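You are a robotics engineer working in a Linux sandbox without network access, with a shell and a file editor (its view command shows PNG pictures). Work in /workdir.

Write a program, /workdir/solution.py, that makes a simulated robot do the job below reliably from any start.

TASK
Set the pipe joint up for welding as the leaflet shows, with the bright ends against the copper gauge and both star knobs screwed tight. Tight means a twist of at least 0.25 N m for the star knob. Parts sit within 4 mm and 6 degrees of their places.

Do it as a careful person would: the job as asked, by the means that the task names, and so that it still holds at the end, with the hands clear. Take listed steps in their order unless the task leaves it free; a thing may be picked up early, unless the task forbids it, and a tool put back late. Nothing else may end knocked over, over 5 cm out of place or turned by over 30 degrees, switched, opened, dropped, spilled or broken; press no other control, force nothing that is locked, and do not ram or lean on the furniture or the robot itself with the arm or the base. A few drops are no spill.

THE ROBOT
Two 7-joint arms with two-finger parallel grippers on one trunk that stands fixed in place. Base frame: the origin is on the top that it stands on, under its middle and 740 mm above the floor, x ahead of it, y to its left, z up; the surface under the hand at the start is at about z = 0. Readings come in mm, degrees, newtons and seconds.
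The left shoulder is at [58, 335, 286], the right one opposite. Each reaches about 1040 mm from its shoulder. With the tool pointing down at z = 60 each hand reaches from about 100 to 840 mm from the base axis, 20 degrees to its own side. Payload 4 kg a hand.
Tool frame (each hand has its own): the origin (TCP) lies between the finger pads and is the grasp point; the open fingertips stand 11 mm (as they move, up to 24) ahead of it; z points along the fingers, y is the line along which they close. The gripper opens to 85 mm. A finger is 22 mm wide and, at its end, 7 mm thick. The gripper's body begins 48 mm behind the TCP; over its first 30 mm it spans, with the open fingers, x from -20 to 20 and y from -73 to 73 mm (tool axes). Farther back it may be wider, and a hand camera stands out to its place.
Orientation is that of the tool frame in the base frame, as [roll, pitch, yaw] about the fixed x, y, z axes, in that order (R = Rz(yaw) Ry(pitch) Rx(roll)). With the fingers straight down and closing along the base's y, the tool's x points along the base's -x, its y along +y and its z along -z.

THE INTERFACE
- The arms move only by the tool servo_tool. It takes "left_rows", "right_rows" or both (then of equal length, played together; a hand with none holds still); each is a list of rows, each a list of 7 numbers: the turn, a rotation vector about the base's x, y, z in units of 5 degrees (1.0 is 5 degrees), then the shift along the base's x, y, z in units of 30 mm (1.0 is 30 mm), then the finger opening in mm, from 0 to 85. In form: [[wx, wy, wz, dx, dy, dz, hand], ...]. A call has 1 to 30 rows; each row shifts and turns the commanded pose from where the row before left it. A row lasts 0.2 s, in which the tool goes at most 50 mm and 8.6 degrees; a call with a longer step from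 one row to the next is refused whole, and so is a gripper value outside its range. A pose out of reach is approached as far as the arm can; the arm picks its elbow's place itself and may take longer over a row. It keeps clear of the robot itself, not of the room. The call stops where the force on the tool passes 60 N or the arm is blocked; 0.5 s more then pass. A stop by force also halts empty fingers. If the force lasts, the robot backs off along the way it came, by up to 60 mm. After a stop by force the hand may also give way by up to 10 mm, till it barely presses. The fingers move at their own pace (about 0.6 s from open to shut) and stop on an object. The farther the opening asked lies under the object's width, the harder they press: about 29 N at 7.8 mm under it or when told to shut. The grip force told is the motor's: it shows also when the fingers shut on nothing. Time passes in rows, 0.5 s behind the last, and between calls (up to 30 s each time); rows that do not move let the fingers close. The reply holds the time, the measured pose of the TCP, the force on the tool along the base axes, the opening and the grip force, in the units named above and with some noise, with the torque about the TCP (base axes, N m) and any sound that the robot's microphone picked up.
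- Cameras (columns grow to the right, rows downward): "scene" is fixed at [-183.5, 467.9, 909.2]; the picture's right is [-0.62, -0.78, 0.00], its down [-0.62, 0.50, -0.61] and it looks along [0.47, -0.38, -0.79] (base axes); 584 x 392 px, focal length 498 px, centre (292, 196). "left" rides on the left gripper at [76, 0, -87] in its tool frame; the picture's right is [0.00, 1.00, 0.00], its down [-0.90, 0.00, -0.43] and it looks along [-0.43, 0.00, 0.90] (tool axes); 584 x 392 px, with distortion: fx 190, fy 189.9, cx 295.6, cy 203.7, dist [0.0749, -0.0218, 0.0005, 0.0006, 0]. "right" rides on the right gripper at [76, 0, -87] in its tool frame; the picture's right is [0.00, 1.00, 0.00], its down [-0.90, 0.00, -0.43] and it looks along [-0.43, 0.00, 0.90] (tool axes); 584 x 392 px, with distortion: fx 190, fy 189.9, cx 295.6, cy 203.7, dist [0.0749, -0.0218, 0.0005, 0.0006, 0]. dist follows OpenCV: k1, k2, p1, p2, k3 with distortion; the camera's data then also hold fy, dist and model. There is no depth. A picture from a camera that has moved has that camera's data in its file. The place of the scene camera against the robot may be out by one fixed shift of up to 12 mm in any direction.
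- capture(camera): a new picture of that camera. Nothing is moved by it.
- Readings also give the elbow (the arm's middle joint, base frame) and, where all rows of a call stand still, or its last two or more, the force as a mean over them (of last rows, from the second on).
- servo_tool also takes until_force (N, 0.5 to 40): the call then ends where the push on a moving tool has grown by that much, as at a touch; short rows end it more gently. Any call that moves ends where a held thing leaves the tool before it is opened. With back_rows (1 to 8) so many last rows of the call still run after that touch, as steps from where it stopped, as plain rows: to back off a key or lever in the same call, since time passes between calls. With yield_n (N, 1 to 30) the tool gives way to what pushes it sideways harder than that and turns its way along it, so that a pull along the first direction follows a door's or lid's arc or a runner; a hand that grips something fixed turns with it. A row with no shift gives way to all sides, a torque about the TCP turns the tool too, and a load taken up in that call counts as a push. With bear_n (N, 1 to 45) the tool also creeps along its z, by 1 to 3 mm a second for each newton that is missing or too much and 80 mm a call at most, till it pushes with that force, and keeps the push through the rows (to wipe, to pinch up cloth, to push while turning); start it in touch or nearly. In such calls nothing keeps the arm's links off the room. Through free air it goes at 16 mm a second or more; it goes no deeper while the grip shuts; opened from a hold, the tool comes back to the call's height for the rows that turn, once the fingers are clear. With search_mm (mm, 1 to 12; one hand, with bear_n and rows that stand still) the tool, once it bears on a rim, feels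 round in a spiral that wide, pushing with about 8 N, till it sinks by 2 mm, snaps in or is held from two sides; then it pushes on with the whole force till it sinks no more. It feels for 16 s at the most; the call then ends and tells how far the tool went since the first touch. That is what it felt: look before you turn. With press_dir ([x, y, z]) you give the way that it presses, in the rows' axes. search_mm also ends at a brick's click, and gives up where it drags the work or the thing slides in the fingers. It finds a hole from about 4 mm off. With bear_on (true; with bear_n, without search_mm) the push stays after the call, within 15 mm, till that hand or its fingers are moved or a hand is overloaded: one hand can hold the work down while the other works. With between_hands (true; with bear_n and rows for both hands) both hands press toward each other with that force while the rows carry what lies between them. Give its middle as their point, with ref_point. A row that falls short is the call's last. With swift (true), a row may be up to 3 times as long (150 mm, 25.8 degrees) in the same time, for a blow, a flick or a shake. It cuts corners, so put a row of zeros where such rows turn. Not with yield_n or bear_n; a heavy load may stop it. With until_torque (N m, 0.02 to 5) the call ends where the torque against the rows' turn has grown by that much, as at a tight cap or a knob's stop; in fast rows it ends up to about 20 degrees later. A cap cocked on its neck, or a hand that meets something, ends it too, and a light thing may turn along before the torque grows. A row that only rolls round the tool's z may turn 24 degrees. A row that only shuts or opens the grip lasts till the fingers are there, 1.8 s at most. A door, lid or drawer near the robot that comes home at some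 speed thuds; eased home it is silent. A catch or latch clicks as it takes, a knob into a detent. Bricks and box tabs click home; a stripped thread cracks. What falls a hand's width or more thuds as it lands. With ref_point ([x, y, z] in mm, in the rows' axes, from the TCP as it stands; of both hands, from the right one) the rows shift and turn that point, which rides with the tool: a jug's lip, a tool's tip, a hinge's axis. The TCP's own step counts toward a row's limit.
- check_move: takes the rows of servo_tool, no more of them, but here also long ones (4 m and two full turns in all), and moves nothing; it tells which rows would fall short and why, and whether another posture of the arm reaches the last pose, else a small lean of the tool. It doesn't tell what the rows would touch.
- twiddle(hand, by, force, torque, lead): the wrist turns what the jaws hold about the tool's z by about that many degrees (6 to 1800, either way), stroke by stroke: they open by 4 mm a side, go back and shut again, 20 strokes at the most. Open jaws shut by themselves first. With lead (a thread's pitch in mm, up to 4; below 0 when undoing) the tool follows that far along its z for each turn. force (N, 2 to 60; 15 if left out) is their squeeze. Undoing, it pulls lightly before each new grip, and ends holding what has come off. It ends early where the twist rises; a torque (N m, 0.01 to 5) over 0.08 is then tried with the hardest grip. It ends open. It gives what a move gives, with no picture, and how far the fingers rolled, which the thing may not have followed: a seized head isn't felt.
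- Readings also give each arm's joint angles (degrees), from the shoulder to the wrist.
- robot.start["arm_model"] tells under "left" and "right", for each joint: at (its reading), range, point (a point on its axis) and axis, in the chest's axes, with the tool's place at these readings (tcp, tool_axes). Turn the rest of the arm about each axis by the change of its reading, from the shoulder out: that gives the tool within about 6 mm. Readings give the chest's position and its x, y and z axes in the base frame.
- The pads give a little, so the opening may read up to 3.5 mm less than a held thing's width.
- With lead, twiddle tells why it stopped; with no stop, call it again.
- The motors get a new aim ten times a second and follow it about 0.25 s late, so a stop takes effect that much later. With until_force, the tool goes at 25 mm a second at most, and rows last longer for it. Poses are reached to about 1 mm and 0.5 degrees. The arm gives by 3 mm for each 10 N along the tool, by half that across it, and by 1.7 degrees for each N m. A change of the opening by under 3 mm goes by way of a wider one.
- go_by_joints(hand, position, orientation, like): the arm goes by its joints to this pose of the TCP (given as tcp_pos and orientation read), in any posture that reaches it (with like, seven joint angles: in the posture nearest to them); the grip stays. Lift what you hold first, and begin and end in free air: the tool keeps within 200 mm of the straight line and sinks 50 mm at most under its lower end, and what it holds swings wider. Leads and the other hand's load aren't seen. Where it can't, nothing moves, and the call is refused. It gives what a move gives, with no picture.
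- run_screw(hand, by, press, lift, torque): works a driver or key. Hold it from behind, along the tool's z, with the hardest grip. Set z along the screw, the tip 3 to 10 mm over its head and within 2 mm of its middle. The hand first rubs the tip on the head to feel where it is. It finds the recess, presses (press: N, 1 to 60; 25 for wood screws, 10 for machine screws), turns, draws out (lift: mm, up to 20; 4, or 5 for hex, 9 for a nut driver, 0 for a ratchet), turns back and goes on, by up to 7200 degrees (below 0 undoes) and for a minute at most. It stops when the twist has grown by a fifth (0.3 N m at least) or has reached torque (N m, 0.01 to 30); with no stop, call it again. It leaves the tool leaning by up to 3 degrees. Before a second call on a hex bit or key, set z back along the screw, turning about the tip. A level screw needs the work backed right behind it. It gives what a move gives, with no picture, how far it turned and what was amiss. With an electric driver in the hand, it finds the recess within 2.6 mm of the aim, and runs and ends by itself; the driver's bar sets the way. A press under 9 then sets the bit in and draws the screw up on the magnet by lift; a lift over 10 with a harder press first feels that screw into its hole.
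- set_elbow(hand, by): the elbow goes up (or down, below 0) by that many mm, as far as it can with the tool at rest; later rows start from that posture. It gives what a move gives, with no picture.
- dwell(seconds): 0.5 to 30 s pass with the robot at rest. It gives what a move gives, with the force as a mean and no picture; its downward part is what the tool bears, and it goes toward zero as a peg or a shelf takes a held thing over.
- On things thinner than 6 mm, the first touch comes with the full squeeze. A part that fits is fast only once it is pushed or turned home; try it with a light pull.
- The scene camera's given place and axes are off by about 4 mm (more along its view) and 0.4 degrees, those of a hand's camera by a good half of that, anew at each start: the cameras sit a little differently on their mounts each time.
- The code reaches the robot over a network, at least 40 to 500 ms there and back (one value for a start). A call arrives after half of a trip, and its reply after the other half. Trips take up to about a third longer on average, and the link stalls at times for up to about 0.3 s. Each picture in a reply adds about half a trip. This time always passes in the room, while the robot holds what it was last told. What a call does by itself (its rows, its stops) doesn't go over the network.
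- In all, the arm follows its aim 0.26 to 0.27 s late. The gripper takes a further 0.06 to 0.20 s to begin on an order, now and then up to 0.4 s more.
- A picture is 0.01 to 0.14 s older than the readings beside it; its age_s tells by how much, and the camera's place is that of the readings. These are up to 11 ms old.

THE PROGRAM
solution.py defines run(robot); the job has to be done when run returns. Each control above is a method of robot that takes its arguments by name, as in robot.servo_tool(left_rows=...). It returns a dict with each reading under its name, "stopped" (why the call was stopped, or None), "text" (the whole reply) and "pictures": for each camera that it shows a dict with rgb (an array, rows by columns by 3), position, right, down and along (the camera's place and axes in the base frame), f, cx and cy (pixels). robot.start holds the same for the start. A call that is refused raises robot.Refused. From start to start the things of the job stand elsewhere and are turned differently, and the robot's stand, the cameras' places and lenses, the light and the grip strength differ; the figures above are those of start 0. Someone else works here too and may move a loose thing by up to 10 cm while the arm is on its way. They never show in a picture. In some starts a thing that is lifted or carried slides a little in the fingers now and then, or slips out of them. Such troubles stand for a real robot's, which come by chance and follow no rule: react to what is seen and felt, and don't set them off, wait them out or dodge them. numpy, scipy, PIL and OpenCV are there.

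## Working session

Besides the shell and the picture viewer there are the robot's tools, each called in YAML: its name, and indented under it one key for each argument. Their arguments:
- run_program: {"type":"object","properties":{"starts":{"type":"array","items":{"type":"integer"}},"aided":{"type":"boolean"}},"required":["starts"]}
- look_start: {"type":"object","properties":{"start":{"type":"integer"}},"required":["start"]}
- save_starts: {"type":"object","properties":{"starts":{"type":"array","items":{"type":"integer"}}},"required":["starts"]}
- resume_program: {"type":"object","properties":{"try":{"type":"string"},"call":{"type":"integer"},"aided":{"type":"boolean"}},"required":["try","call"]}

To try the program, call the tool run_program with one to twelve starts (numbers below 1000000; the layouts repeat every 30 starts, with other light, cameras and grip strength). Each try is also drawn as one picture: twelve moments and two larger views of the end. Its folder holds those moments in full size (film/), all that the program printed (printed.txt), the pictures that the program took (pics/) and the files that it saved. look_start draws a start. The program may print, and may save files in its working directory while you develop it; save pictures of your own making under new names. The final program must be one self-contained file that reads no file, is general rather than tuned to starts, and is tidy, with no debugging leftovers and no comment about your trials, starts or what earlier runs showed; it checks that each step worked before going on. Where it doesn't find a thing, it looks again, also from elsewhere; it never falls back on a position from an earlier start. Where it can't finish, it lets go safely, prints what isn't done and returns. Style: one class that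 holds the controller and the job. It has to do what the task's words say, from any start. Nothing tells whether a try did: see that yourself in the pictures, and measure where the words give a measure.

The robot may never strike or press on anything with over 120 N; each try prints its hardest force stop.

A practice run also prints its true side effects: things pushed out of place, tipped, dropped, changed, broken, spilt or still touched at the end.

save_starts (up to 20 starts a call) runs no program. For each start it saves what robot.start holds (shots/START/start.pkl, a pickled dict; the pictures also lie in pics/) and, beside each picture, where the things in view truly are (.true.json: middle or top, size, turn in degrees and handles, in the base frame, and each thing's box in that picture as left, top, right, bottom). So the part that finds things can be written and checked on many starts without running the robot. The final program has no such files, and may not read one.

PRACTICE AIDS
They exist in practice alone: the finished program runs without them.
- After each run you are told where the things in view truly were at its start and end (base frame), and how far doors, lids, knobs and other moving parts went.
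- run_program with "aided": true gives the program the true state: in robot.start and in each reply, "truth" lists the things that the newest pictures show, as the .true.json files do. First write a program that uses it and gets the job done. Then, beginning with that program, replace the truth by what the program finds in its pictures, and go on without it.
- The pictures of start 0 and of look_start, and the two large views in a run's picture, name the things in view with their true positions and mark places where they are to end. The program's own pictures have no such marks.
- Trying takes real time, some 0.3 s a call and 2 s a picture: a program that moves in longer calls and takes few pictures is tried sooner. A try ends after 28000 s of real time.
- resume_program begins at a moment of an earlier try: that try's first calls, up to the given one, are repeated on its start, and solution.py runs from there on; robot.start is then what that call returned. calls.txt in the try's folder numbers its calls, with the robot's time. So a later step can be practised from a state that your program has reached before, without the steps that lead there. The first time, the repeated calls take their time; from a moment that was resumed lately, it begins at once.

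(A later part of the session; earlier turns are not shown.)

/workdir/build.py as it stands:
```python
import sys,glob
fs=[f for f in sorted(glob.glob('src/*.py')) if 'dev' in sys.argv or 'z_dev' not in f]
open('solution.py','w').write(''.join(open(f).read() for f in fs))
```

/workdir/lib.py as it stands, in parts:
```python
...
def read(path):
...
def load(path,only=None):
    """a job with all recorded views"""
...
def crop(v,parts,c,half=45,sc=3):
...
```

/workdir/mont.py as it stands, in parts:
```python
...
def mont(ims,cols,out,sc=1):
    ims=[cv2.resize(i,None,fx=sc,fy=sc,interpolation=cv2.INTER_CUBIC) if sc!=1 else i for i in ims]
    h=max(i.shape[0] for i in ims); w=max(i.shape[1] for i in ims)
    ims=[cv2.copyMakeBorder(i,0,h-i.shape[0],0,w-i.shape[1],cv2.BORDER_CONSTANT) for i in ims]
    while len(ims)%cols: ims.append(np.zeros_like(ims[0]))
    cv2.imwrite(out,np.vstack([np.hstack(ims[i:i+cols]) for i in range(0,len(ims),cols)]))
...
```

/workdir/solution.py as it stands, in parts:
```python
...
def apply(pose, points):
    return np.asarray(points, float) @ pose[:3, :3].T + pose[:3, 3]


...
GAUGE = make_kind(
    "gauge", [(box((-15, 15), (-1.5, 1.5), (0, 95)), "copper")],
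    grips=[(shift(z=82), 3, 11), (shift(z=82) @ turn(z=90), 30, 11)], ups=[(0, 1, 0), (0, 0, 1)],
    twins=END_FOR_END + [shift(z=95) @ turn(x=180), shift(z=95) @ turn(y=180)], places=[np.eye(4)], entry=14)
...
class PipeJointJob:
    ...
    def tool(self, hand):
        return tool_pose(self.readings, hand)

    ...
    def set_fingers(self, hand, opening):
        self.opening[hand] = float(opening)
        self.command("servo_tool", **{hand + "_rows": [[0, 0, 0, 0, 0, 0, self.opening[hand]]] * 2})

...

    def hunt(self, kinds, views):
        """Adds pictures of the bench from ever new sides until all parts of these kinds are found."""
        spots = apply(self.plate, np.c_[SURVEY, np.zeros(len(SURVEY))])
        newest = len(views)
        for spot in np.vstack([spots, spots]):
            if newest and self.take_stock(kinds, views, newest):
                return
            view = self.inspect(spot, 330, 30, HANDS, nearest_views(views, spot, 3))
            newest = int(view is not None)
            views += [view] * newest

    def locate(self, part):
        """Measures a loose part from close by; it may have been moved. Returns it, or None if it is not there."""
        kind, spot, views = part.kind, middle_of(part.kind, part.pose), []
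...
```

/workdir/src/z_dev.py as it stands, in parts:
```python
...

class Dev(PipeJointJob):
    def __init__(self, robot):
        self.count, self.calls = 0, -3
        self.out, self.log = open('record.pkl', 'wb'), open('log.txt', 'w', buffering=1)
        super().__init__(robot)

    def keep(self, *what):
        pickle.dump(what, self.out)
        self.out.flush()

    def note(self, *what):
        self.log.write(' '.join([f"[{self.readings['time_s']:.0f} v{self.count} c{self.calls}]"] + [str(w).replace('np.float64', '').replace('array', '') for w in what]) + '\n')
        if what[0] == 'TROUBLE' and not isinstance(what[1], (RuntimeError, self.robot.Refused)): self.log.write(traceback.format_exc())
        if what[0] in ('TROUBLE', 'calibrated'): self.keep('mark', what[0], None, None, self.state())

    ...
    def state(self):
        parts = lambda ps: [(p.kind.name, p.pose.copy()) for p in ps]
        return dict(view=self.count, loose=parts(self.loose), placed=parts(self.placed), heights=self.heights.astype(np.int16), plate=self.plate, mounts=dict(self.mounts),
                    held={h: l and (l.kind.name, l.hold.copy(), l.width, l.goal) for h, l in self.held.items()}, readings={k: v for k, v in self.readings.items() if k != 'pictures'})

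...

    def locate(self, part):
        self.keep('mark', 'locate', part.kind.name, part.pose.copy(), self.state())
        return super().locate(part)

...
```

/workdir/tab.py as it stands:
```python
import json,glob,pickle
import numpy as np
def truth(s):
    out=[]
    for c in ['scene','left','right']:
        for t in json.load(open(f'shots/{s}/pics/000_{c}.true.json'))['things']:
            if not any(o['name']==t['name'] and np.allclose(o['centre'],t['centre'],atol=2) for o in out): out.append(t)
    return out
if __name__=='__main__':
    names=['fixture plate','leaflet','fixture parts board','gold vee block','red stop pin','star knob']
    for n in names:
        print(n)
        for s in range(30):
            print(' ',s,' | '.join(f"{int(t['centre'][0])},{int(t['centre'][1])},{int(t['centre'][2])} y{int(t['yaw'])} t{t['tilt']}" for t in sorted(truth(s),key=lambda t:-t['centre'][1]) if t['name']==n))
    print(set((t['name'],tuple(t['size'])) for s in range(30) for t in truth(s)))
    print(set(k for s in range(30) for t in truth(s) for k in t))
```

View /workdir/v/a.png

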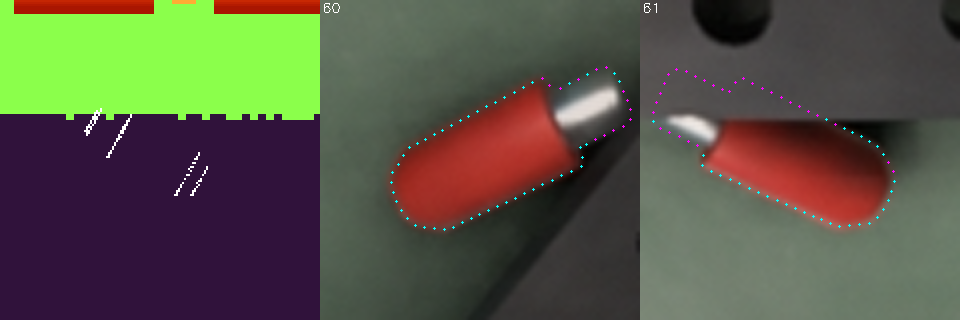

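```bash
cd /workdir && python3 - <<'EOF'
p='/workdir/src/z_dev.py'; s=open(p).read()
s=s.replace('''class Dev(PipeJointJob):
    def __init__(self, robot):
''','''DROP, SKIP_TIGHTEN = {}, False
#OPTIONS


class Dev(PipeJointJob):
    def pick_up(self, part, move):
        super().pick_up(part, move)
        n = self.drops.get(part.kind.name, 0)
        self.doomed = self.rng.random() < DROP.get(part.kind.name, 0) and n < 1 + (part.kind is not GAUGE) and sum(self.drops.values()) < 5
        self.drops[part.kind.name] = n + self.doomed

    def follow(self, hand, path):
        if not (self.doomed and self.held[hand]):
            return super().follow(hand, path)
        self.doomed = False
        at = self.rng.random() * (len(path) - 1)
        k = int(at)
        super().follow(hand, list(path[:k + 1]) + [path[k] + (at - k) * (path[k + 1] - path[k])])
        self.note('INJECT', self.held[hand].kind.name, apply(inv(self.plate), self.tool(hand)[:3, 3]), self.tool(hand)[:3, 3])
        self.set_fingers(hand, self.held[hand].width + 8)
        self.set_fingers(hand, 0)
        raise RuntimeError('injected drop')

    def tighten(self, knob):
        if SKIP_TIGHTEN:
            knob.tight = True
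        else:
            super().tighten(knob)

    def __init__(self, robot):
        self.rng, self.drops, self.doomed = np.random.default_rng(int(robot.start['pictures']['scene']['rgb'].sum())), {}, False
''')
s=s.replace('''    def locate(self, part):''','''    def hunt(self, kinds, views):
        self.keep('mark', 'hunt', [k.name for k in kinds], None, self.state())
        found = super().hunt(kinds, views)
        self.note('hunted', found)
        self.misses = getattr(self, 'misses', 0) + (not found)
        if DROP and self.misses >= 3: raise SystemError
        return found

    def attempt(self, action, *arguments):
        if DROP and getattr(self, 'misses', 0) >= 3: return False
        return super().attempt(action, *arguments)

    def locate(self, part):''')
open(p,'w').write(s)
open('/workdir/build.py','w').write('''import sys,glob
fs=[f for f in sorted(glob.glob('src/*.py')) if 'dev' in sys.argv or 'z_dev' not in f]
s=''.join(open(f).read() for f in fs)
if len(sys.argv)>2: s=s.replace('#OPTIONS',sys.argv[2])
open('solution.py','w').write(s)
''')
EOF
python3 build.py dev "DROP, SKIP_TIGHTEN = {k.name: 0.3 + 0.2 * (k is GAUGE) for k in LEAFLET_ORDER}, True" && python3 -c "import solution" && python3 -m pyflakes solution.py 2>&1 | head; df -h /workdir | tail -1; du -sh runs
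```

```text
python3.13: No module named pyflakes
/dev/vda        252G  3.3G   78G   5% /
1.9G	runs
```

run_program:
  starts: [12,16,17,18,19,20,21,22,41,43]

```text
start 12: the program ran to its end; ended at 739 s after 380 calls; force stops 0; side effects: none; picture: runs/012_start12/film.png
truly, at the start (base frame, mm): gold vee block middle [178.0, 6.0, 23.0], turned 180.0 degrees; red stop pin middle [214.0, 125.0, 31.0], turned 84.0 degrees; steel pipe end middle [355.0, 208.0, 30.0], turned 0.0 degrees; blue clamp strap middle [436.0, 208.0, 25.0], turned 0.0 degrees; gold vee block middle [529.0, -359.0, 28.0], turned 27.0 degrees; red stop pin middle [242.0, -492.0, 31.0], turned -54.0 degrees; steel pipe end middle [359.0, -310.0, 30.0], turned -180.0 degrees; blue clamp strap middle [440.0, -310.0, 25.0], turned 0.0 degrees; copper gap gauge middle [437.0, 318.0, 57.0], turned -90.0 degrees; star knob middle [333.0, 348.0, 20.0], turned -141.0 degrees; star knob middle [200.0, -369.0, 11.0], turned -4.0 degrees; fixture parts board middle [370.0, -350.0, 14.0], turned -90.0 degrees; leaflet middle [625.0, -50.0, 133.0], turned -90.0 degrees; fixture plate middle [365.0, -50.0, 60.0], turned -90.0 degrees; fixture parts board middle [366.0, 248.0, 14.0], turned -90.0 degrees; red tape gun middle [509.0, -549.0, 29.0], turned 0.0 degrees
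truly, at the end (base frame, mm): gold vee block middle [351.0, -100.0, 37.0], turned 90.0 degrees; red stop pin middle [349.0, 74.0, 45.0], turned -14.0 degrees; steel pipe end middle [355.0, 208.0, 30.0], turned 0.0 degrees; blue clamp strap middle [436.0, 208.0, 25.0], turned 0.0 degrees; gold vee block middle [350.0, 0.0, 37.0], turned 91.0 degrees; red stop pin middle [351.0, -175.0, 45.0], turned -78.0 degrees; steel pipe end middle [360.0, -310.0, 30.0], turned -180.0 degrees; blue clamp strap middle [440.0, -311.0, 25.0], turned 1.0 degrees; copper gap gauge middle [340.0, -100.0, 54.0], turned 179.0 degrees; star knob middle [333.0, 348.0, 20.0], turned -141.0 degrees; star knob middle [200.0, -369.0, 11.0], turned -4.0 degrees; fixture parts board middle [370.0, -350.0, 14.0], turned -90.0 degrees; fixture plate middle [365.0, -50.0, 60.0], turned -90.0 degrees; red tape gun middle [509.0, -549.0, 29.0], turned 0.0 degrees; leaflet middle [625.0, -50.0, 133.0], turned -90.0 degrees; fixture parts board middle [366.0, 248.0, 14.0], turned -90.0 degrees
setback: injected drop
setback: injected drop
setback: injected drop
setback: the gauge is not where it was expected
setback: no gauge was found
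setback: no gauge was found
setback: 
not done: place a gauge
not done: place a pipe
not done: place a pipe
not done: place a clamp strap
not done: place a clamp strap
not done: place a star knob
not done: place a star knob

start 16: the program ran to its end; ended at 1433 s after 677 calls; force stops 0; side effects: none; picture: runs/012_start16/film.png
truly, at the start (base frame, mm): gold vee block middle [425.0, 401.0, 23.0], turned 16.0 degrees; red stop pin middle [179.0, 229.0, 31.0], turned 31.0 degrees; steel pipe end middle [359.0, 210.0, 30.0], turned 0.0 degrees; blue clamp strap middle [440.0, 210.0, 25.0], turned 0.0 degrees; gold vee block middle [180.0, -156.0, 23.0], turned 7.0 degrees; red stop pin middle [462.0, -427.0, 40.0], turned 81.0 degrees; steel pipe end middle [351.0, -312.0, 30.0], turned -177.0 degrees; blue clamp strap middle [431.0, -307.0, 25.0], turned 3.0 degrees; copper gap gauge middle [440.0, 320.0, 57.0], turned -90.0 degrees; star knob middle [233.0, 421.0, 11.0], turned 55.0 degrees; star knob middle [334.0, -419.0, 20.0], turned 152.0 degrees; fixture parts board middle [370.0, 250.0, 14.0], turned -90.0 degrees; leaflet middle [627.0, 25.0, 133.0], turned -91.0 degrees; fixture plate middle [365.0, -50.0, 60.0], turned -90.0 degrees; fixture parts board middle [364.0, -351.0, 14.0], turned -87.0 degrees; contact tip box middle [535.0, 500.0, 14.0], turned -90.0 degrees
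truly, at the end (base frame, mm): gold vee block middle [350.0, 0.0, 37.0], turned -90.0 degrees; red stop pin middle [350.0, -174.0, 45.0], turned 51.0 degrees; steel pipe end middle [359.0, 210.0, 30.0], turned 0.0 degrees; blue clamp strap middle [440.0, 210.0, 25.0], turned 0.0 degrees; gold vee block middle [350.0, -99.0, 37.0], turned 90.0 degrees; red stop pin middle [349.0, 76.0, 45.0], turned 31.0 degrees; steel pipe end middle [351.0, -312.0, 30.0], turned -177.0 degrees; blue clamp strap middle [431.0, -307.0, 25.0], turned 3.0 degrees; copper gap gauge middle [438.0, 141.0, 11.0], turned -91.0 degrees; star knob middle [233.0, 421.0, 11.0], turned 55.0 degrees; star knob middle [334.0, -419.0, 20.0], turned 152.0 degrees
setback: injected drop
setback: injected drop
setback: it found no way there; nothing moved
setback: injected drop
setback: injected drop
setback: the gauge is no longer where it was
setback: injected drop
setback: the grip on the gauge failed
setback: the grip on the gauge failed
setback: the grip on the gauge failed
setback: the grip on the gauge failed
setback: no hand can take the gauge
setback: no hand can take the gauge
setback: no hand can take the gauge
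setback: no hand can take the gauge
setback: no hand can take the gauge
setback: no hand can take the gauge
setback: no hand can take the gauge
setback: no hand can take the gauge
setback: no hand can take the gauge
setback: no hand can take the gauge
setback: no hand can take the gauge
setback: no hand can take the gauge
setback: no hand can take the gauge
setback: no hand can take the gauge
setback: no hand can take the gauge
not done: place a gauge
not done: place a pipe
not done: place a pipe
not done: place a clamp strap
not done: place a clamp strap
not done: place a star knob
not done: place a star knob

start 17: the program ran to its end; ended at 1943 s after 827 calls; force stops 0; side effects: none; picture: runs/012_start17/film.png
truly, at the start (base frame, mm): gold vee block middle [191.0, 110.0, 23.0], turned 110.0 degrees; red stop pin middle [240.0, 453.0, 40.0], turned -3.0 degrees; steel pipe end middle [347.0, 308.0, 30.0], turned -5.0 degrees; blue clamp strap middle [427.0, 301.0, 25.0], turned -5.0 degrees; gold vee block middle [179.0, -232.0, 23.0], turned 156.0 degrees; red stop pin middle [213.0, -32.0, 31.0], turned 40.0 degrees; steel pipe end middle [348.0, -203.0, 30.0], turned -178.0 degrees; blue clamp strap middle [428.0, -200.0, 25.0], turned 2.0 degrees; copper gap gauge middle [437.0, 410.0, 57.0], turned -95.0 degrees; star knob middle [296.0, 478.0, 12.0], turned 73.0 degrees; star knob middle [297.0, -439.0, 11.0], turned -12.0 degrees; fixture plate middle [365.0, 50.0, 60.0], turned -90.0 degrees; leaflet middle [625.0, 50.0, 133.0], turned -90.0 degrees; fixture parts board middle [360.0, -243.0, 14.0], turned -88.0 degrees; red tape gun middle [509.0, -449.0, 29.0], turned 0.0 degrees; fixture parts board middle [361.0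, 347.0, 14.0], turned -95.0 degrees
truly, at the end (base frame, mm): gold vee block middle [351.0, 0.0, 37.0], turned -90.0 degrees; red stop pin middle [350.0, 175.0, 45.0], turned -76.0 degrees; steel pipe end middle [351.0, -6.0, 70.0], turned -180.0 degrees; blue clamp strap middle [392.0, 100.0, 97.0], turned -91.0 degrees; gold vee block middle [350.0, 101.0, 37.0], turned -90.0 degrees; red stop pin middle [349.0, -75.0, 45.0], turned -37.0 degrees; steel pipe end middle [350.0, 108.0, 69.0], turned 0.0 degrees; blue clamp strap middle [392.0, 0.0, 97.0], turned -90.0 degrees; copper gap gauge middle [350.0, 51.0, 78.0], turned -90.0 degrees; star knob middle [391.0, 51.0, 41.0], turned 37.0 degrees; star knob middle [395.0, 100.0, 122.0], turned 148.0 degrees; fixture parts board middle [360.0, -243.0, 14.0], turned -88.0 degrees; leaflet middle [625.0, 50.0, 133.0], turned -90.0 degrees; fixture plate middle [365.0, 50.0, 60.0], turned -90.0 degrees; fixture parts board middle [361.0, 347.0, 14.0], turned -95.0 degrees; red tape gun middle [509.0, -449.0, 29.0], turned 0.0 degrees
setback: injected drop
setback: injected drop
setback: the left arm was stopped on its way: stopped (left hand): the held thing left the tool; the commanded pose is now the measured one
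setback: injected drop
setback: injected drop
setback: injected drop
setback: the star knob is not where it was expected
setback: the star knob is not where it was expected
setback: the star knob is not where it was expected
setback: no star knob was found
setback: the star knob is not where it was expected
setback: the star knob is not where it was expected
setback: 
not done: place a star knob

start 18: the program ran to its end; ended at 1096 s after 546 calls; force stops 0; side effects: none; picture: runs/012_start18/film.png
truly, at the start (base frame, mm): gold vee block middle [276.0, 349.0, 34.0], turned -90.0 degrees; red stop pin middle [207.0, 193.0, 31.0], turned -14.0 degrees; steel pipe end middle [360.0, 354.0, 30.0], turned 0.0 degrees; blue clamp strap middle [441.0, 354.0, 25.0], turned 0.0 degrees; gold vee block middle [187.0, -59.0, 23.0], turned 22.0 degrees; red stop pin middle [261.0, -341.0, 31.0], turned -77.0 degrees; steel pipe end middle [359.0, -160.0, 30.0], turned -180.0 degrees; blue clamp strap middle [440.0, -160.0, 25.0], turned 0.0 degrees; copper gap gauge middle [441.0, 464.0, 57.0], turned -90.0 degrees; star knob middle [341.0, 563.0, 11.0], turned -126.0 degrees; star knob middle [198.0, -246.0, 11.0], turned -2.0 degrees; fixture plate middle [365.0, 100.0, 60.0], turned -90.0 degrees; fixture parts board middle [370.0, -200.0, 14.0], turned -90.0 degrees; fixture parts board middle [371.0, 394.0, 14.0], turned -90.0 degrees; leaflet middle [625.0, 100.0, 133.0], turned -90.0 degrees; contact tip box middle [535.0, 650.0, 14.0], turned -90.0 degrees
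truly, at the end (base frame, mm): gold vee block middle [350.0, 50.0, 37.0], turned -90.0 degrees; red stop pin middle [351.0, -24.0, 45.0], turned -105.0 degrees; steel pipe end middle [350.0, 159.0, 70.0], turned -1.0 degrees; blue clamp strap middle [392.0, 51.0, 97.0], turned -92.0 degrees; gold vee block middle [350.0, 151.0, 37.0], turned 90.0 degrees; red stop pin middle [351.0, 226.0, 45.0], turned 107.0 degrees; steel pipe end middle [350.0, 44.0, 69.0], turned 180.0 degrees; blue clamp strap middle [391.0, 151.0, 97.0], turned 90.0 degrees; copper gap gauge middle [350.0, 102.0, 78.0], turned -90.0 degrees; star knob middle [395.0, 50.0, 122.0], turned 131.0 degrees; star knob middle [395.0, 150.0, 122.0], turned -150.0 degrees
setback: injected drop
setback: the pipe does not go into its place
setback: injected drop
setback: injected drop

start 19: the program ran to its end; ended at 583 s after 303 calls; force stops 0; side effects: none; picture: runs/012_start19/film.png
truly, at the start (base frame, mm): gold vee block middle [179.0, 334.0, 23.0], turned 168.0 degrees; red stop pin middle [204.0, 228.0, 31.0], turned -71.0 degrees; steel pipe end middle [359.0, 210.0, 30.0], turned 0.0 degrees; blue clamp strap middle [440.0, 210.0, 25.0], turned 0.0 degrees; gold vee block middle [183.0, 2.0, 23.0], turned 81.0 degrees; red stop pin middle [427.0, -404.0, 40.0], turned -90.0 degrees; steel pipe end middle [335.0, -300.0, 30.0], turned -180.0 degrees; blue clamp strap middle [416.0, -300.0, 25.0], turned 0.0 degrees; copper gap gauge middle [440.0, 320.0, 57.0], turned -90.0 degrees; star knob middle [312.0, 374.0, 12.0], turned 6.0 degrees; star knob middle [466.0, -355.0, 20.0], turned 99.0 degrees; fixture parts board middle [370.0, 250.0, 14.0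], turned -90.0 degrees; leaflet middle [623.0, -123.0, 133.0], turned -91.0 degrees; contact tip box middle [535.0, 500.0, 14.0], turned -90.0 degrees; fixture plate middle [365.0, -50.0, 60.0], turned -90.0 degrees; gas nozzle box middle [615.0, 500.0, 18.0], turned -90.0 degrees
truly, at the end (base frame, mm): gold vee block middle [350.0, 0.0, 37.0], turned -90.0 degrees; red stop pin middle [350.0, 74.0, 45.0], turned -135.0 degrees; steel pipe end middle [359.0, 210.0, 30.0], turned 0.0 degrees; blue clamp strap middle [440.0, 210.0, 25.0], turned 0.0 degrees; gold vee block middle [351.0, -100.0, 37.0], turned 90.0 degrees; red stop pin middle [500.0, -303.0, 12.0], turned -180.0 degrees; steel pipe end middle [335.0, -300.0, 30.0], turned -180.0 degrees; blue clamp strap middle [416.0, -300.0, 25.0], turned 0.0 degrees; copper gap gauge middle [440.0, 320.0, 57.0], turned -90.0 degrees; star knob middle [312.0, 374.0, 12.0], turned 6.0 degrees; star knob middle [543.0, -368.0, 11.0], turned -173.0 degrees
setback: injected drop
setback: injected drop
setback: no hand can take the stop pin
setback: no hand can take the stop pin
setback: no hand can take the stop pin
setback: no hand can take the stop pin
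setback: no hand can take the stop pin
setback: no hand can take the stop pin
setback: no hand can take the stop pin
setback: no hand can take the stop pin
setback: no hand can take the stop pin
setback: no hand can take the stop pin
setback: no hand can take the stop pin
setback: no hand can take the stop pin
setback: no hand can take the stop pin
setback: no hand can take the stop pin
setback: no hand can take the stop pin
setback: no hand can take the stop pin
setback: no hand can take the stop pin
setback: no hand can take the stop pin
setback: no hand can take the stop pin
setback: no hand can take the stop pin
setback: no hand can take the stop pin
setback: no hand can take the stop pin
setback: no hand can take the stop pin
setback: no hand can take the stop pin
not done: place a stop pin
not done: place a gauge
not done: place a pipe
not done: place a pipe
not done: place a clamp strap
not done: place a clamp strap
not done: place a star knob
not done: place a star knob

start 20: the program ran to its end; ended at 735 s after 388 calls; force stops 0; side effects: none; picture: runs/012_start20/film.png
truly, at the start (base frame, mm): gold vee block middle [189.0, 198.0, 23.0], turned -150.0 degrees; red stop pin middle [472.0, 477.0, 31.0], turned 133.0 degrees; steel pipe end middle [359.0, 310.0, 30.0], turned 0.0 degrees; blue clamp strap middle [440.0, 310.0, 25.0], turned 0.0 degrees; gold vee block middle [189.0, -207.0, 23.0], turned 18.0 degrees; red stop pin middle [370.0, -125.0, 31.0], turned 179.0 degrees; steel pipe end middle [359.0, -210.0, 30.0], turned 180.0 degrees; blue clamp strap middle [440.0, -210.0, 25.0], turned 0.0 degrees; copper gap gauge middle [440.0, 420.0, 57.0], turned -90.0 degrees; star knob middle [381.0, 473.0, 12.0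], turned -19.0 degrees; star knob middle [426.0, -333.0, 20.0], turned -123.0 degrees; leaflet middle [625.0, 50.0, 133.0], turned -90.0 degrees; fixture plate middle [365.0, 50.0, 60.0], turned -90.0 degrees; fixture parts board middle [370.0, -250.0, 14.0], turned -90.0 degrees; fixture parts board middle [370.0, 350.0, 14.0], turned -90.0 degrees
truly, at the end (base frame, mm): gold vee block middle [351.0, 99.0, 37.0], turned 90.0 degrees; red stop pin middle [351.0, 174.0, 45.0], turned 39.0 degrees; steel pipe end middle [359.0, 310.0, 30.0], turned 0.0 degrees; blue clamp strap middle [440.0, 310.0, 25.0], turned 0.0 degrees; gold vee block middle [350.0, -1.0, 37.0], turned 89.0 degrees; red stop pin middle [350.0, -74.0, 45.0], turned -152.0 degrees; steel pipe end middle [359.0, -210.0, 30.0], turned 180.0 degrees; blue clamp strap middle [440.0, -210.0, 25.0], turned 0.0 degrees; copper gap gauge middle [342.0, 60.0, 75.0], turned -90.0 degrees; star knob middle [381.0, 473.0, 12.0], turned -19.0 degrees; star knob middle [426.0, -333.0, 20.0], turned -123.0 degrees; fixture plate middle [365.0, 50.0, 60.0], turned -90.0 degrees; fixture parts board middle [370.0, 350.0, 14.0], turned -90.0 degrees; leaflet middle [625.0, 50.0, 133.0], turned -90.0 degrees; fixture parts board middle [370.0, -250.0, 14.0], turned -90.0 degrees
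setback: the left hand was stopped as it rose: stopped in row 3 (left hand): the held thing left the tool; the commanded pose is now the measured one
setback: the stop pin does not go into its place
setback: injected drop
setback: the gauge is not where it was expected
setback: no gauge was found
setback: no gauge was found
setback: 
not done: place a gauge
not done: place a pipe
not done: place a pipe
not done: place a clamp strap
not done: place a clamp strap
not done: place a star knob
not done: place a star knob

start 21: the program ran to its end; ended at 1395 s after 632 calls; force stops 0; side effects: none; picture: runs/012_start21/film.png
truly, at the start (base frame, mm): gold vee block middle [150.0, 165.0, 23.0], turned 161.0 degrees; red stop pin middle [158.0, 435.0, 31.0], turned 35.0 degrees; steel pipe end middle [309.0, 310.0, 30.0], turned 0.0 degrees; blue clamp strap middle [390.0, 310.0, 25.0], turned 0.0 degrees; gold vee block middle [159.0, -73.0, 23.0], turned -96.0 degrees; red stop pin middle [437.0, -85.0, 31.0], turned 70.0 degrees; steel pipe end middle [309.0, -218.0, 30.0], turned 179.0 degrees; blue clamp strap middle [390.0, -220.0, 25.0], turned -1.0 degrees; copper gap gauge middle [390.0, 420.0, 57.0], turned -90.0 degrees; star knob middle [320.0, 401.0, 20.0], turned 78.0 degrees; star knob middle [178.0, -346.0, 20.0], turned 66.0 degrees; fixture parts board middle [320.0, 350.0, 14.0], turned -90.0 degrees; fixture plate middle [315.0, 50.0, 60.0], turned -90.0 degrees; leaflet middle [575.0, 50.0, 133.0], turned -90.0 degrees; fixture parts board middle [319.0, -258.0, 14.0], turned -91.0 degrees
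truly, at the end (base frame, mm): gold vee block middle [300.0, 99.0, 37.0], turned 90.0 degrees; red stop pin middle [300.0, -76.0, 45.0], turned -149.0 degrees; steel pipe end middle [336.0, 231.0, 43.0], turned -52.0 degrees; blue clamp strap middle [389.0, 312.0, 25.0], turned 0.0 degrees; gold vee block middle [300.0, 1.0, 37.0], turned -90.0 degrees; red stop pin middle [300.0, 175.0, 45.0], turned 82.0 degrees; steel pipe end middle [300.0, -6.0, 70.0], turned -180.0 degrees; blue clamp strap middle [390.0, -220.0, 25.0], turned -1.0 degrees; copper gap gauge middle [300.0, 53.0, 77.0], turned -90.0 degrees; star knob middle [319.0, 402.0, 20.0], turned 78.0 degrees; star knob middle [178.0, -346.0, 20.0], turned 66.0 degrees; fixture parts board middle [319.0, -258.0, 14.0], turned -91.0 degrees; fixture plate middle [315.0, 50.0, 60.0], turned -90.0 degrees; red tape gun middle [459.0, -450.0, 29.0], turned 0.0 degrees; leaflet middle [575.0, 50.0, 133.0], turned -90.0 degrees
setback: the right hand was stopped: stopped in row 6 (right hand): the held thing left the tool; the commanded pose is now the measured one
setback: injected drop
setback: injected drop
setback: the gauge is no longer where it was
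setback: injected drop
setback: the pipe is not where it was expected
setback: the pipe is not where it was expected
setback: no pipe was found
setback: the pipe is not where it was expected
setback: no pipe was found
setback: the pipe is not where it was expected
setback: the pipe is not where it was expected
setback: 
not done: place a pipe
not done: place a clamp strap
not done: place a clamp strap
not done: place a star knob
not done: place a star knob

start 22: the program ran to its end; ended at 1143 s after 501 calls; force stops 0; side effects: none; picture: runs/012_start22/film.png
truly, at the start (base frame, mm): gold vee block middle [187.0, 257.0, 23.0], turned -123.0 degrees; red stop pin middle [518.0, 326.0, 31.0], turned -102.0 degrees; steel pipe end middle [359.0, 260.0, 30.0], turned 0.0 degrees; blue clamp strap middle [440.0, 260.0, 25.0], turned 0.0 degrees; gold vee block middle [184.0, -281.0, 23.0], turned -5.0 degrees; red stop pin middle [443.0, -379.0, 40.0], turned 21.0 degrees; steel pipe end middle [359.0, -260.0, 30.0], turned 180.0 degrees; blue clamp strap middle [440.0, -260.0, 25.0], turned 0.0 degrees; copper gap gauge middle [440.0, 370.0, 57.0], turned -90.0 degrees; star knob middle [345.0, 364.0, 20.0], turned -173.0 degrees; star knob middle [75.0, -246.0, 11.0], turned -9.0 degrees; fixture parts board middle [370.0, 300.0, 14.0], turned -90.0 degrees; fixture plate middle [365.0, 0.0, 60.0], turned -90.0 degrees; leaflet middle [625.0, 0.0, 133.0], turned -90.0 degrees; contact tip box middle [535.0, 550.0, 14.0], turned -90.0 degrees; fixture parts board middle [370.0, -300.0, 14.0], turned -90.0 degrees
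truly, at the end (base frame, mm): gold vee block middle [350.0, 51.0, 37.0], turned -90.0 degrees; red stop pin middle [350.0, -126.0, 45.0], turned 95.0 degrees; steel pipe end middle [349.0, -58.0, 70.0], turned -180.0 degrees; blue clamp strap middle [392.0, 50.0, 97.0], turned -90.0 degrees; gold vee block middle [349.0, -50.0, 37.0], turned 90.0 degrees; steel pipe end middle [350.0, 58.0, 69.0], turned 0.0 degrees; blue clamp strap middle [391.0, -50.0, 97.0], turned -90.0 degrees; copper gap gauge middle [350.0, 0.0, 78.0], turned 89.0 degrees; star knob middle [395.0, 50.0, 122.0], turned 84.0 degrees; star knob middle [395.0, -50.0, 122.0], turned -165.0 degrees
setback: the vee block is no longer where it was
setback: the gauge is no longer where it was
setback: the right arm was stopped on its way: stopped (right hand): the held thing left the tool; the commanded pose is now the measured one

start 41: the program ran to its end; ended at 1232 s after 629 calls; force stops 0; side effects: none; picture: runs/012_start41/film.png
truly, at the start (base frame, mm): gold vee block middle [80.0, 86.0, 23.0], turned 166.0 degrees; red stop pin middle [405.0, 317.0, 40.0], turned 97.0 degrees; steel pipe end middle [259.0, 310.0, 30.0], turned 0.0 degrees; blue clamp strap middle [340.0, 310.0, 25.0], turned 0.0 degrees; gold vee block middle [447.0, -236.0, 22.0], turned -44.0 degrees; red stop pin middle [193.0, -406.0, 12.0], turned 171.0 degrees; steel pipe end middle [259.0, -210.0, 30.0], turned -180.0 degrees; blue clamp strap middle [340.0, -210.0, 25.0], turned 0.0 degrees; copper gap gauge middle [340.0, 420.0, 57.0], turned -90.0 degrees; star knob middle [174.0, 503.0, 11.0], turned 63.0 degrees; star knob middle [94.0, -229.0, 11.0], turned 138.0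 degrees; leaflet middle [525.0, 50.0, 133.0], turned -90.0 degrees; fixture plate middle [265.0, 50.0, 60.0], turned -90.0 degrees; fixture parts board middle [270.0, 350.0, 14.0], turned -90.0 degrees; fixture parts board middle [270.0, -250.0, 14.0], turned -90.0 degrees; gas nozzle box middle [515.0, 600.0, 18.0], turned -90.0 degrees
truly, at the end (base frame, mm): gold vee block middle [250.0, 100.0, 37.0], turned 90.0 degrees; steel pipe end middle [250.0, 106.0, 69.0], turned 0.0 degrees; blue clamp strap middle [292.0, 0.0, 97.0], turned -90.0 degrees; gold vee block middle [250.0, 0.0, 37.0], turned 90.0 degrees; red stop pin middle [250.0, -77.0, 46.0], turned 1.0 degrees; steel pipe end middle [250.0, -10.0, 69.0], turned 0.0 degrees; blue clamp strap middle [291.0, 100.0, 97.0], turned -90.0 degrees; copper gap gauge middle [250.0, 48.0, 78.0], turned -90.0 degrees; star knob middle [295.0, 100.0, 122.0], turned -123.0 degrees; star knob middle [295.0, 0.0, 122.0], turned -31.0 degrees
setback: injected drop
setback: injected drop
setback: the pipe does not go into its place
setback: injected drop

start 43: the program ran to its end; ended at 1248 s after 563 calls; force stops 0; side effects: none; picture: runs/012_start43/film.png
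truly, at the start (base frame, mm): gold vee block middle [275.0, 205.0, 34.0], turned -90.0 degrees; red stop pin middle [210.0, 278.0, 14.0], turned 75.0 degrees; steel pipe end middle [359.0, 210.0, 30.0], turned 0.0 degrees; blue clamp strap middle [440.0, 210.0, 25.0], turned 0.0 degrees; gold vee block middle [199.0, -140.0, 23.0], turned 109.0 degrees; red stop pin middle [181.0, -348.0, 31.0], turned -89.0 degrees; steel pipe end middle [346.0, -302.0, 30.0], turned 179.0 degrees; blue clamp strap middle [427.0, -303.0, 25.0], turned -1.0 degrees; copper gap gauge middle [440.0, 320.0, 57.0], turned -90.0 degrees; star knob middle [234.0, 415.0, 11.0], turned -102.0 degrees; star knob middle [416.0, -410.0, 20.0], turned -148.0 degrees; leaflet middle [622.0, -91.0, 133.0], turned -90.0 degrees; fixture plate middle [365.0, -50.0, 60.0], turned -90.0 degrees; fixture parts board middle [370.0, 250.0, 14.0], turned -90.0 degrees; fixture parts board middle [356.0, -342.0, 14.0], turned -91.0 degrees
truly, at the end (base frame, mm): gold vee block middle [350.0, -100.0, 37.0], turned 90.0 degrees; red stop pin middle [350.0, -175.0, 45.0], turned 120.0 degrees; steel pipe end middle [361.0, 212.0, 30.0], turned 180.0 degrees; blue clamp strap middle [440.0, 210.0, 25.0], turned 0.0 degrees; gold vee block middle [350.0, 1.0, 37.0], turned -90.0 degrees; red stop pin middle [405.0, -212.0, 12.0], turned 90.0 degrees; steel pipe end middle [346.0, -304.0, 30.0], turned 179.0 degrees; blue clamp strap middle [427.0, -303.0, 25.0], turned -1.0 degrees; copper gap gauge middle [440.0, 320.0, 57.0], turned -90.0 degrees; star knob middle [234.0, 415.0, 11.0], turned -102.0 degrees; star knob middle [416.0, -410.0, 20.0], turned -148.0 degrees
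setback: injected drop
setback: the vee block is not where it was expected
setback: the vee block is no longer where it was
setback: injected drop
setback: the vee block is not where it was expected
setback: injected drop
setback: no hand can take the stop pin
setback: no hand can take the stop pin
setback: no hand can take the stop pin
setback: no hand can take the stop pin
setback: no hand can take the stop pin
setback: no hand can take the stop pin
setback: no hand can take the stop pin
setback: no hand can take the stop pin
setback: no hand can take the stop pin
setback: no hand can take the stop pin
setback: no hand can take the stop pin
setback: no hand can take the stop pin
setback: no hand can take the stop pin
setback: no hand can take the stop pin
setback: no hand can take the stop pin
setback: no hand can take the stop pin
setback: no hand can take the stop pin
setback: no hand can take the stop pin
setback: no hand can take the stop pin
setback: no hand can take the stop pin
not done: place a stop pin
not done: place a gauge
not done: place a pipe
not done: place a pipe
not done: place a clamp strap
not done: place a clamp strap
not done: place a star knob
not done: place a star knob
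```

```bash
cd /workdir && W=150 ./lg 012 41 "pipe" 0 3 | grep -v "^--" | grep -v "locate\|gripped\|last look" | sed -n 3,40p; cat > t26.py <<'EOF'
# crops of the views round a point: run start x y z views...
from lib import *
import sys
ims=[]
for a in sys.argv[2:]:
    s,c,vs=a.split(':'); c=np.array(eval(c),float); vs=eval('['+vs+']')
    j=load(f'runs/{sys.argv[1]}_start{s}',only=vs)
    ims+=[crop(j.views[i],[],c,80,2) for i in vs]
mont.mont(ims,4,'v/m.png')
EOF
grep -n "INJECT" runs/012_start{12,16,17,19,20,21,43}/log.txt | sed 's/  */ /g; s/runs.012_start//; s/.log.txt:[0-9]*://' | cut -c1-120
```

```text
[94 v19 c45] found clamp strap [340.3 311.1 24.4] 0.97
[94 v19 c45] found clamp strap [341. -209.7 24.8] 0.91
[94 v19 c45] found star knob [94.7 -229.9 9.7] 0.8
[678 v67 c322] plan pipe right 1 [11.9 0.8 0.7] 42 60 [-0.3 0. -1. ] [-0. -0. -1.] 138
[697 v68 c333] INJECT pipe [23.2 -279.9 152.3] [274.2 -229.4 182.3]
[701 v68 c335] TROUBLE injected drop
[717 v71 c342] plan pipe left 1 [14.3 0.7 0.7] 42 60 [0.3 0. -1. ] [-0. -0. -1.] 24
[744 v72 c357] INJECT pipe [55.4 -289.6 75.4] [306.4 -239.1 105.4]
[747 v72 c359] TROUBLE injected drop
[756 v74 c364] plan pipe left 1 [16.6 0.7 0.7] 42 60 [0.3 -0. -1. ] [0.3 0. -1. ] 104
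[782 v77 c380] in hand 2 0.79 [0.5 -1. 0.1] [0. 0.3 -0.3]
[805 v79 c396] verify pipe [63. 59. 29. 34.] [-0. 0.2 -0.2] 1.5
[811 v79 c398] posture off left [27.5 0.4 0. 78.3 7.7 90.7 5.1] [43.6 0. 16.4 78.6 7.6 90.8 5.4]
[835 v81 c408] plan pipe left 1 [12. 0.9 0.8] 42 60 [-0.3 -0. -1. ] [-0. -0. -1.] 72
[866 v84 c424] in hand 2 0.61 [-1.5 -0.4 1.3] [-0. -0.3 -0.1]
[885 v84 c436] TROUBLE the pipe does not go into its place
[894 v86 c442] in hand 2 0.75 [2.1 -0.2 0.1] [0. -1.2 0.4]
[910 v86 c450] touch [-0.6 -0.1 1. ] [0.3, -0.5, -3.3] True
[911 v86 c451] pressed {} [-0.2 -0.2 0.1] [-0.4, 0.0, 5.5]
[916 v88 c456] verify pipe [72. 71. 70. 52.] [-0. 0.5 -1. ] 0.2
[931 v90 c463] plan clamp strap right 1 [10.1 0.1 0.7] 24 42 [-0. 0. -1.] [-0. -0. -1.] 22
12[149 v21 c57] INJECT vee block [ 112. -189.4 243.5] [ 462.5 -239.2 273.5]
12[200 v25 c83] INJECT vee block [ 1.9 80.2 262.8] [351.3 29.9 292.8]
12[473 v57 c238] INJECT gauge [ -2.1 3.1 190.3] [347.6 -47.2 220.3]
16[238 v29 c99] INJECT vee block [-49.4 -48.2 99.1] [300.1 -97.2 129.1]
16[284 v33 c122] INJECT vee block [ 134.3 -144. 280.5] [ 483.9 -192.8 310.5]
16[542 v56 c249] INJECT stop pin [ 113.3 -378.3 83. ] [ 463.2 -427.2 113. ]
16[757 v75 c352] INJECT stop pin [-101. 144.9 107.3] [248.3 95.8 137.3]
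16[964 v93 c453] INJECT gauge [ 74.7 128.9 190.4] [424. 80. 220.4]
17[248 v28 c94] INJECT vee block [-104.6 -5. 73.7] [244.6 44.6 103.7]
17[297 v31 c116] INJECT vee block [-112.8 0.1 115.8] [236.4 49.7 145.8]
17[497 v48 c203] INJECT stop pin [ -7.5 -111.8 107.6] [341.6 -62.3 137.6]
17[751 v73 c326] INJECT pipe [ 0.4 -269.4 191. ] [ 349.4 -219.9 221. ]
17[1132 v107 c501] INJECT star knob [ 45.4 49.6 176.4] [394.6 99.1 206.4]
19[286 v35 c135] INJECT stop pin [ 93.5 -257.5 185.1] [ 443.6 -306.7 215.2]
19[330 v38 c156] INJECT stop pin [ 71.3 -231. 110.3] [ 421.3 -280.2 140.4]
20[475 v58 c250] INJECT gauge [ 4.3 -4.4 198. ] [355.1 45.1 227.9]
21[293 v34 c122] INJECT vee block [ -0.1 -25.5 137.3] [299.2 24.4 167.4]
21[352 v38 c147] INJECT vee block [ 0.2 -75.9 133.9] [299.6 -26. 164. ]
21[828 v83 c390] INJECT pipe [ 38.4 196.9 144.9] [337. 246.9 175. ]
43[150 v22 c61] INJECT vee block [-58.3 130.2 204.3] [293.1 80.7 233.9]
43[350 v50 c144] INJECT vee block [-96.9 62.2 103.3] [254.5 12.7 132.9]
43[933 v105 c437] INJECT stop pin [ 9.7 -159.9 258.1] [ 361.1 -209.4 287.7]
```

View /workdir/runs/012_start41/film.png

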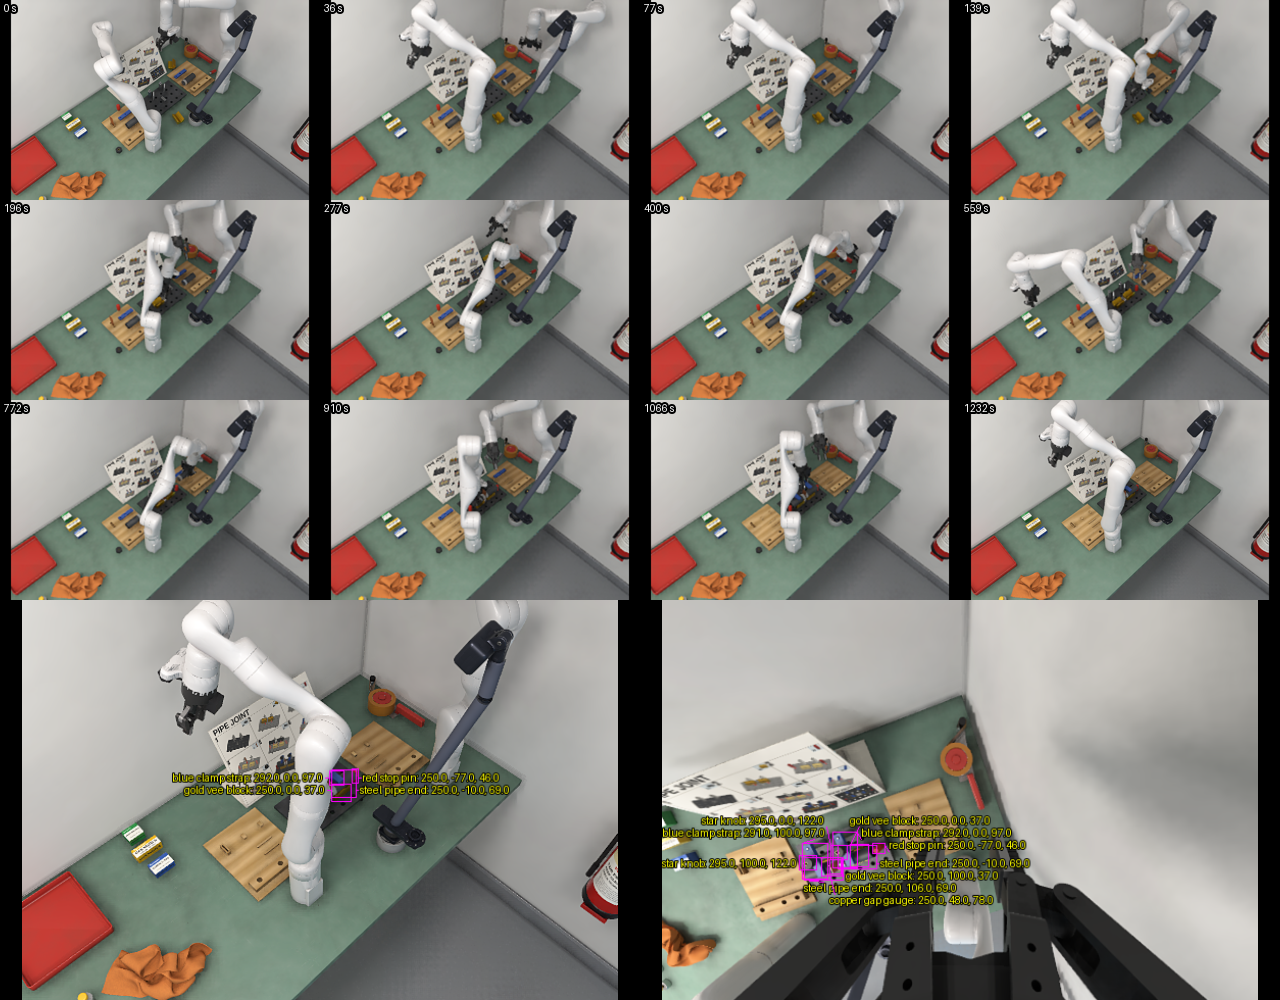

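```bash
cd /workdir && W=150 ./lg 012 41 | sed -n '/v77 c380/,/v88 c456/p' | grep "touch\|pressed"; ./lg 012 41 "verify (clamp|star)" 0 0 | grep verify | cut -c1-40; python3 t26.py 012 "41:(250,50,70):77,78,84,85,86,87,91,92"
```

```text
[799 v77 c390] touch [-0.1 -0.4 1.6] [0.0, -0.6, -2.7] True
[801 v77 c391] pressed {} [0.1 -0.7 1.5] [1.5, -0.4, 3.6]
[882 v84 c434] touch [-0.8 0.9 24. ] [0.1, 3.9, -3.3] True
[884 v84 c435] pressed {} [-0.7 1. 18.8] [0.6, 8.5, -0.6]
[885 v84 c436] pressed {} [-0.8 1.3 14.7] [0.4, 7.6, -0.1]
[910 v86 c450] touch [-0.6 -0.1 1. ] [0.3, -0.5, -3.3] True
[911 v86 c451] pressed {} [-0.2 -0.2 0.1] [-0.4, 0.0, 5.5]
[994 v95 c497] verify clamp strap [86. 8
[1078 v105 c547] verify clamp strap [91.
[1141 v112 c585] verify star knob [77. 7
[1220 v121 c625] verify star knob [72. 6
```

View /workdir/v/m.png

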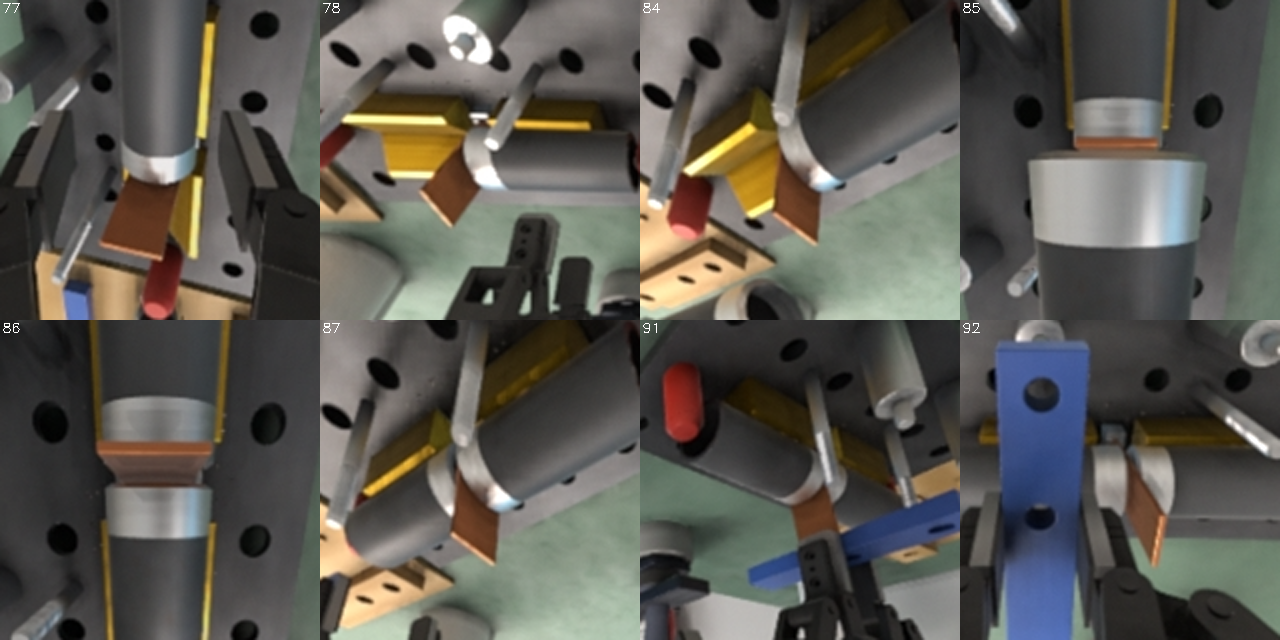

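```bash
cd /workdir && python3 t26.py 012 "12:(340,-100,54):58,59" "20:(342,60,75):59,60" "17:(391,51,41):108,109,110,111" "21:(336,231,43):84,85" "19:(500,-303,12):39,40" "43:(405,-212,12):106,107" "16:(438,141,11):94,95"; W=130 ./lg 012 16 | sed -n '/v93 c453/,$p' | head -24;  W=130 ./lg 012 21 "INJECT pipe" 0 7;  W=130 ./lg 012 17 "INJECT star" 0 5
```

```text
[964 v93 c453] INJECT gauge [74.7 128.9 190.4] [424. 80. 220.4]
[967 v93 c455] TROUBLE injected drop
[988 v95 c463] locate gauge [423.4 79.3 0. ] [(([452.2, 126.9, 22.3]), 0.7)]
[994 v96 c466] locate gauge [452.2 126.9 22.3] [(([452.6, 126.8, 22.6]), 0.83)]
[994 v96 c466] plan gauge right 2 [38.1 0.5 0. 1.7 1.9] 30 48 [0. -0.3 -1. ] [0. -0. -1.] 37
[1005 v97 c473] last look [1. 0.] 0.8
[1010 v97 c476] gripped 0.0 21.1 [-0.1 0.3 0.9] [-0.2, -0.3, -0.6]
[1013 v97 c478] TROUBLE the grip on the gauge failed
[1034 v99 c488] locate gauge [452.6 126.8 22.6] [(([452.6, 126.9, 22.8]), 0.84)]
[1034 v99 c488] plan gauge left 1 [23.6 2.9 1.9] 30 48 [0.3 0.4 -0.9] [0. -0.7 -0.7] 20
[1054 v100 c495] last look [0.7 0.3] 0.58
[1058 v100 c497] gripped 0.0 21.3 [0. 0.1 0.2] [0.4, -0.1, 0.0]
[1061 v100 c499] TROUBLE the grip on the gauge failed
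[1080 v102 c505] locate gauge [452.6 126.9 22.8] [(([447.2, 131.9, 21.3]), 0.79)]
[1080 v102 c505] plan gauge left 1 [25.1 4.5 1.9] 30 48 [0.4 0.4 -0.8] [0. -0.7 -0.7] 30
[1098 v103 c512] last look [0.5 0.1] 0.64
[1102 v103 c514] gripped 0.0 21.5 [-0.1 -0.5 0.8] [-0.5, -0.4, 0.2]
[1106 v103 c517] TROUBLE the grip on the gauge failed
[1123 v105 c523] locate gauge [447.2 131.9 21.3] [(([442.2, 138.6, 19.9]), 0.35)]
[1126 v106 c525] locate gauge [447.2 131.9 21.3] [(([442.1, 138.4, 20.3]), 0.72)]
[1126 v106 c525] plan gauge right 1 [24.4 3.6 1.7] 30 48 [0.5 0.3 -0.8] [0. -0.7 -0.7] 18
[1148 v107 c535] last look [0.5 0.1] 0.52
[1153 v107 c537] gripped 0.1 20.7 [0.8 1.1 0.2] [0.2, 0.5, 0.2]
[1157 v107 c540] TROUBLE the grip on the gauge failed
[828 v83 c390] INJECT pipe [38.4 196.9 144.9] [337. 246.9 175. ]
[832 v83 c392] TROUBLE injected drop
[841 v85 c397] locate pipe [334.8 226.5 21. ] [(([497.3, 139.1, 14.3]), 0.45), (([323.7, 151.7, 19.8]), 0.3)]
[846 v86 c399] locate pipe [334.8 226.5 21. ] [(([497.3, 139.1, 14.3]), 0.45)]
[857 v87 c402] locate pipe [334.8 226.5 21. ] [(([323.1, 150.3, 18.5]), 0.3)]
[861 v88 c404] locate pipe [334.8 226.5 21. ] [(([315.4, 153.1, 22.4]), 0.3)]
[861 v88 c404] TROUBLE the pipe is not where it was expected
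[917 v98 c430] found pipe [335.5 231. 43.9] 0.8
[1132 v107 c501] INJECT star knob [45.4 49.6 176.4] [394.6 99.1 206.4]
[1136 v107 c503] TROUBLE injected drop
[1148 v109 c510] locate star knob [394.9 99. 10. ] [(([300.8, 87.1, 44.7]), 0.35), (([490.7, 79.9, 15.6]), 0.3)]
[1163 v110 c515] locate star knob [394.9 99. 10. ] []
[1178 v111 c521] locate star knob [394.9 99. 10. ] [(([300.8, 85.4, 44.8]), 0.36)]
[1184 v112 c524] locate star knob [394.9 99. 10. ] [(([290.8, 80.4, 74.6]), 0.34), (([539.5, 76.6, 21.8]), 0.28)]
```

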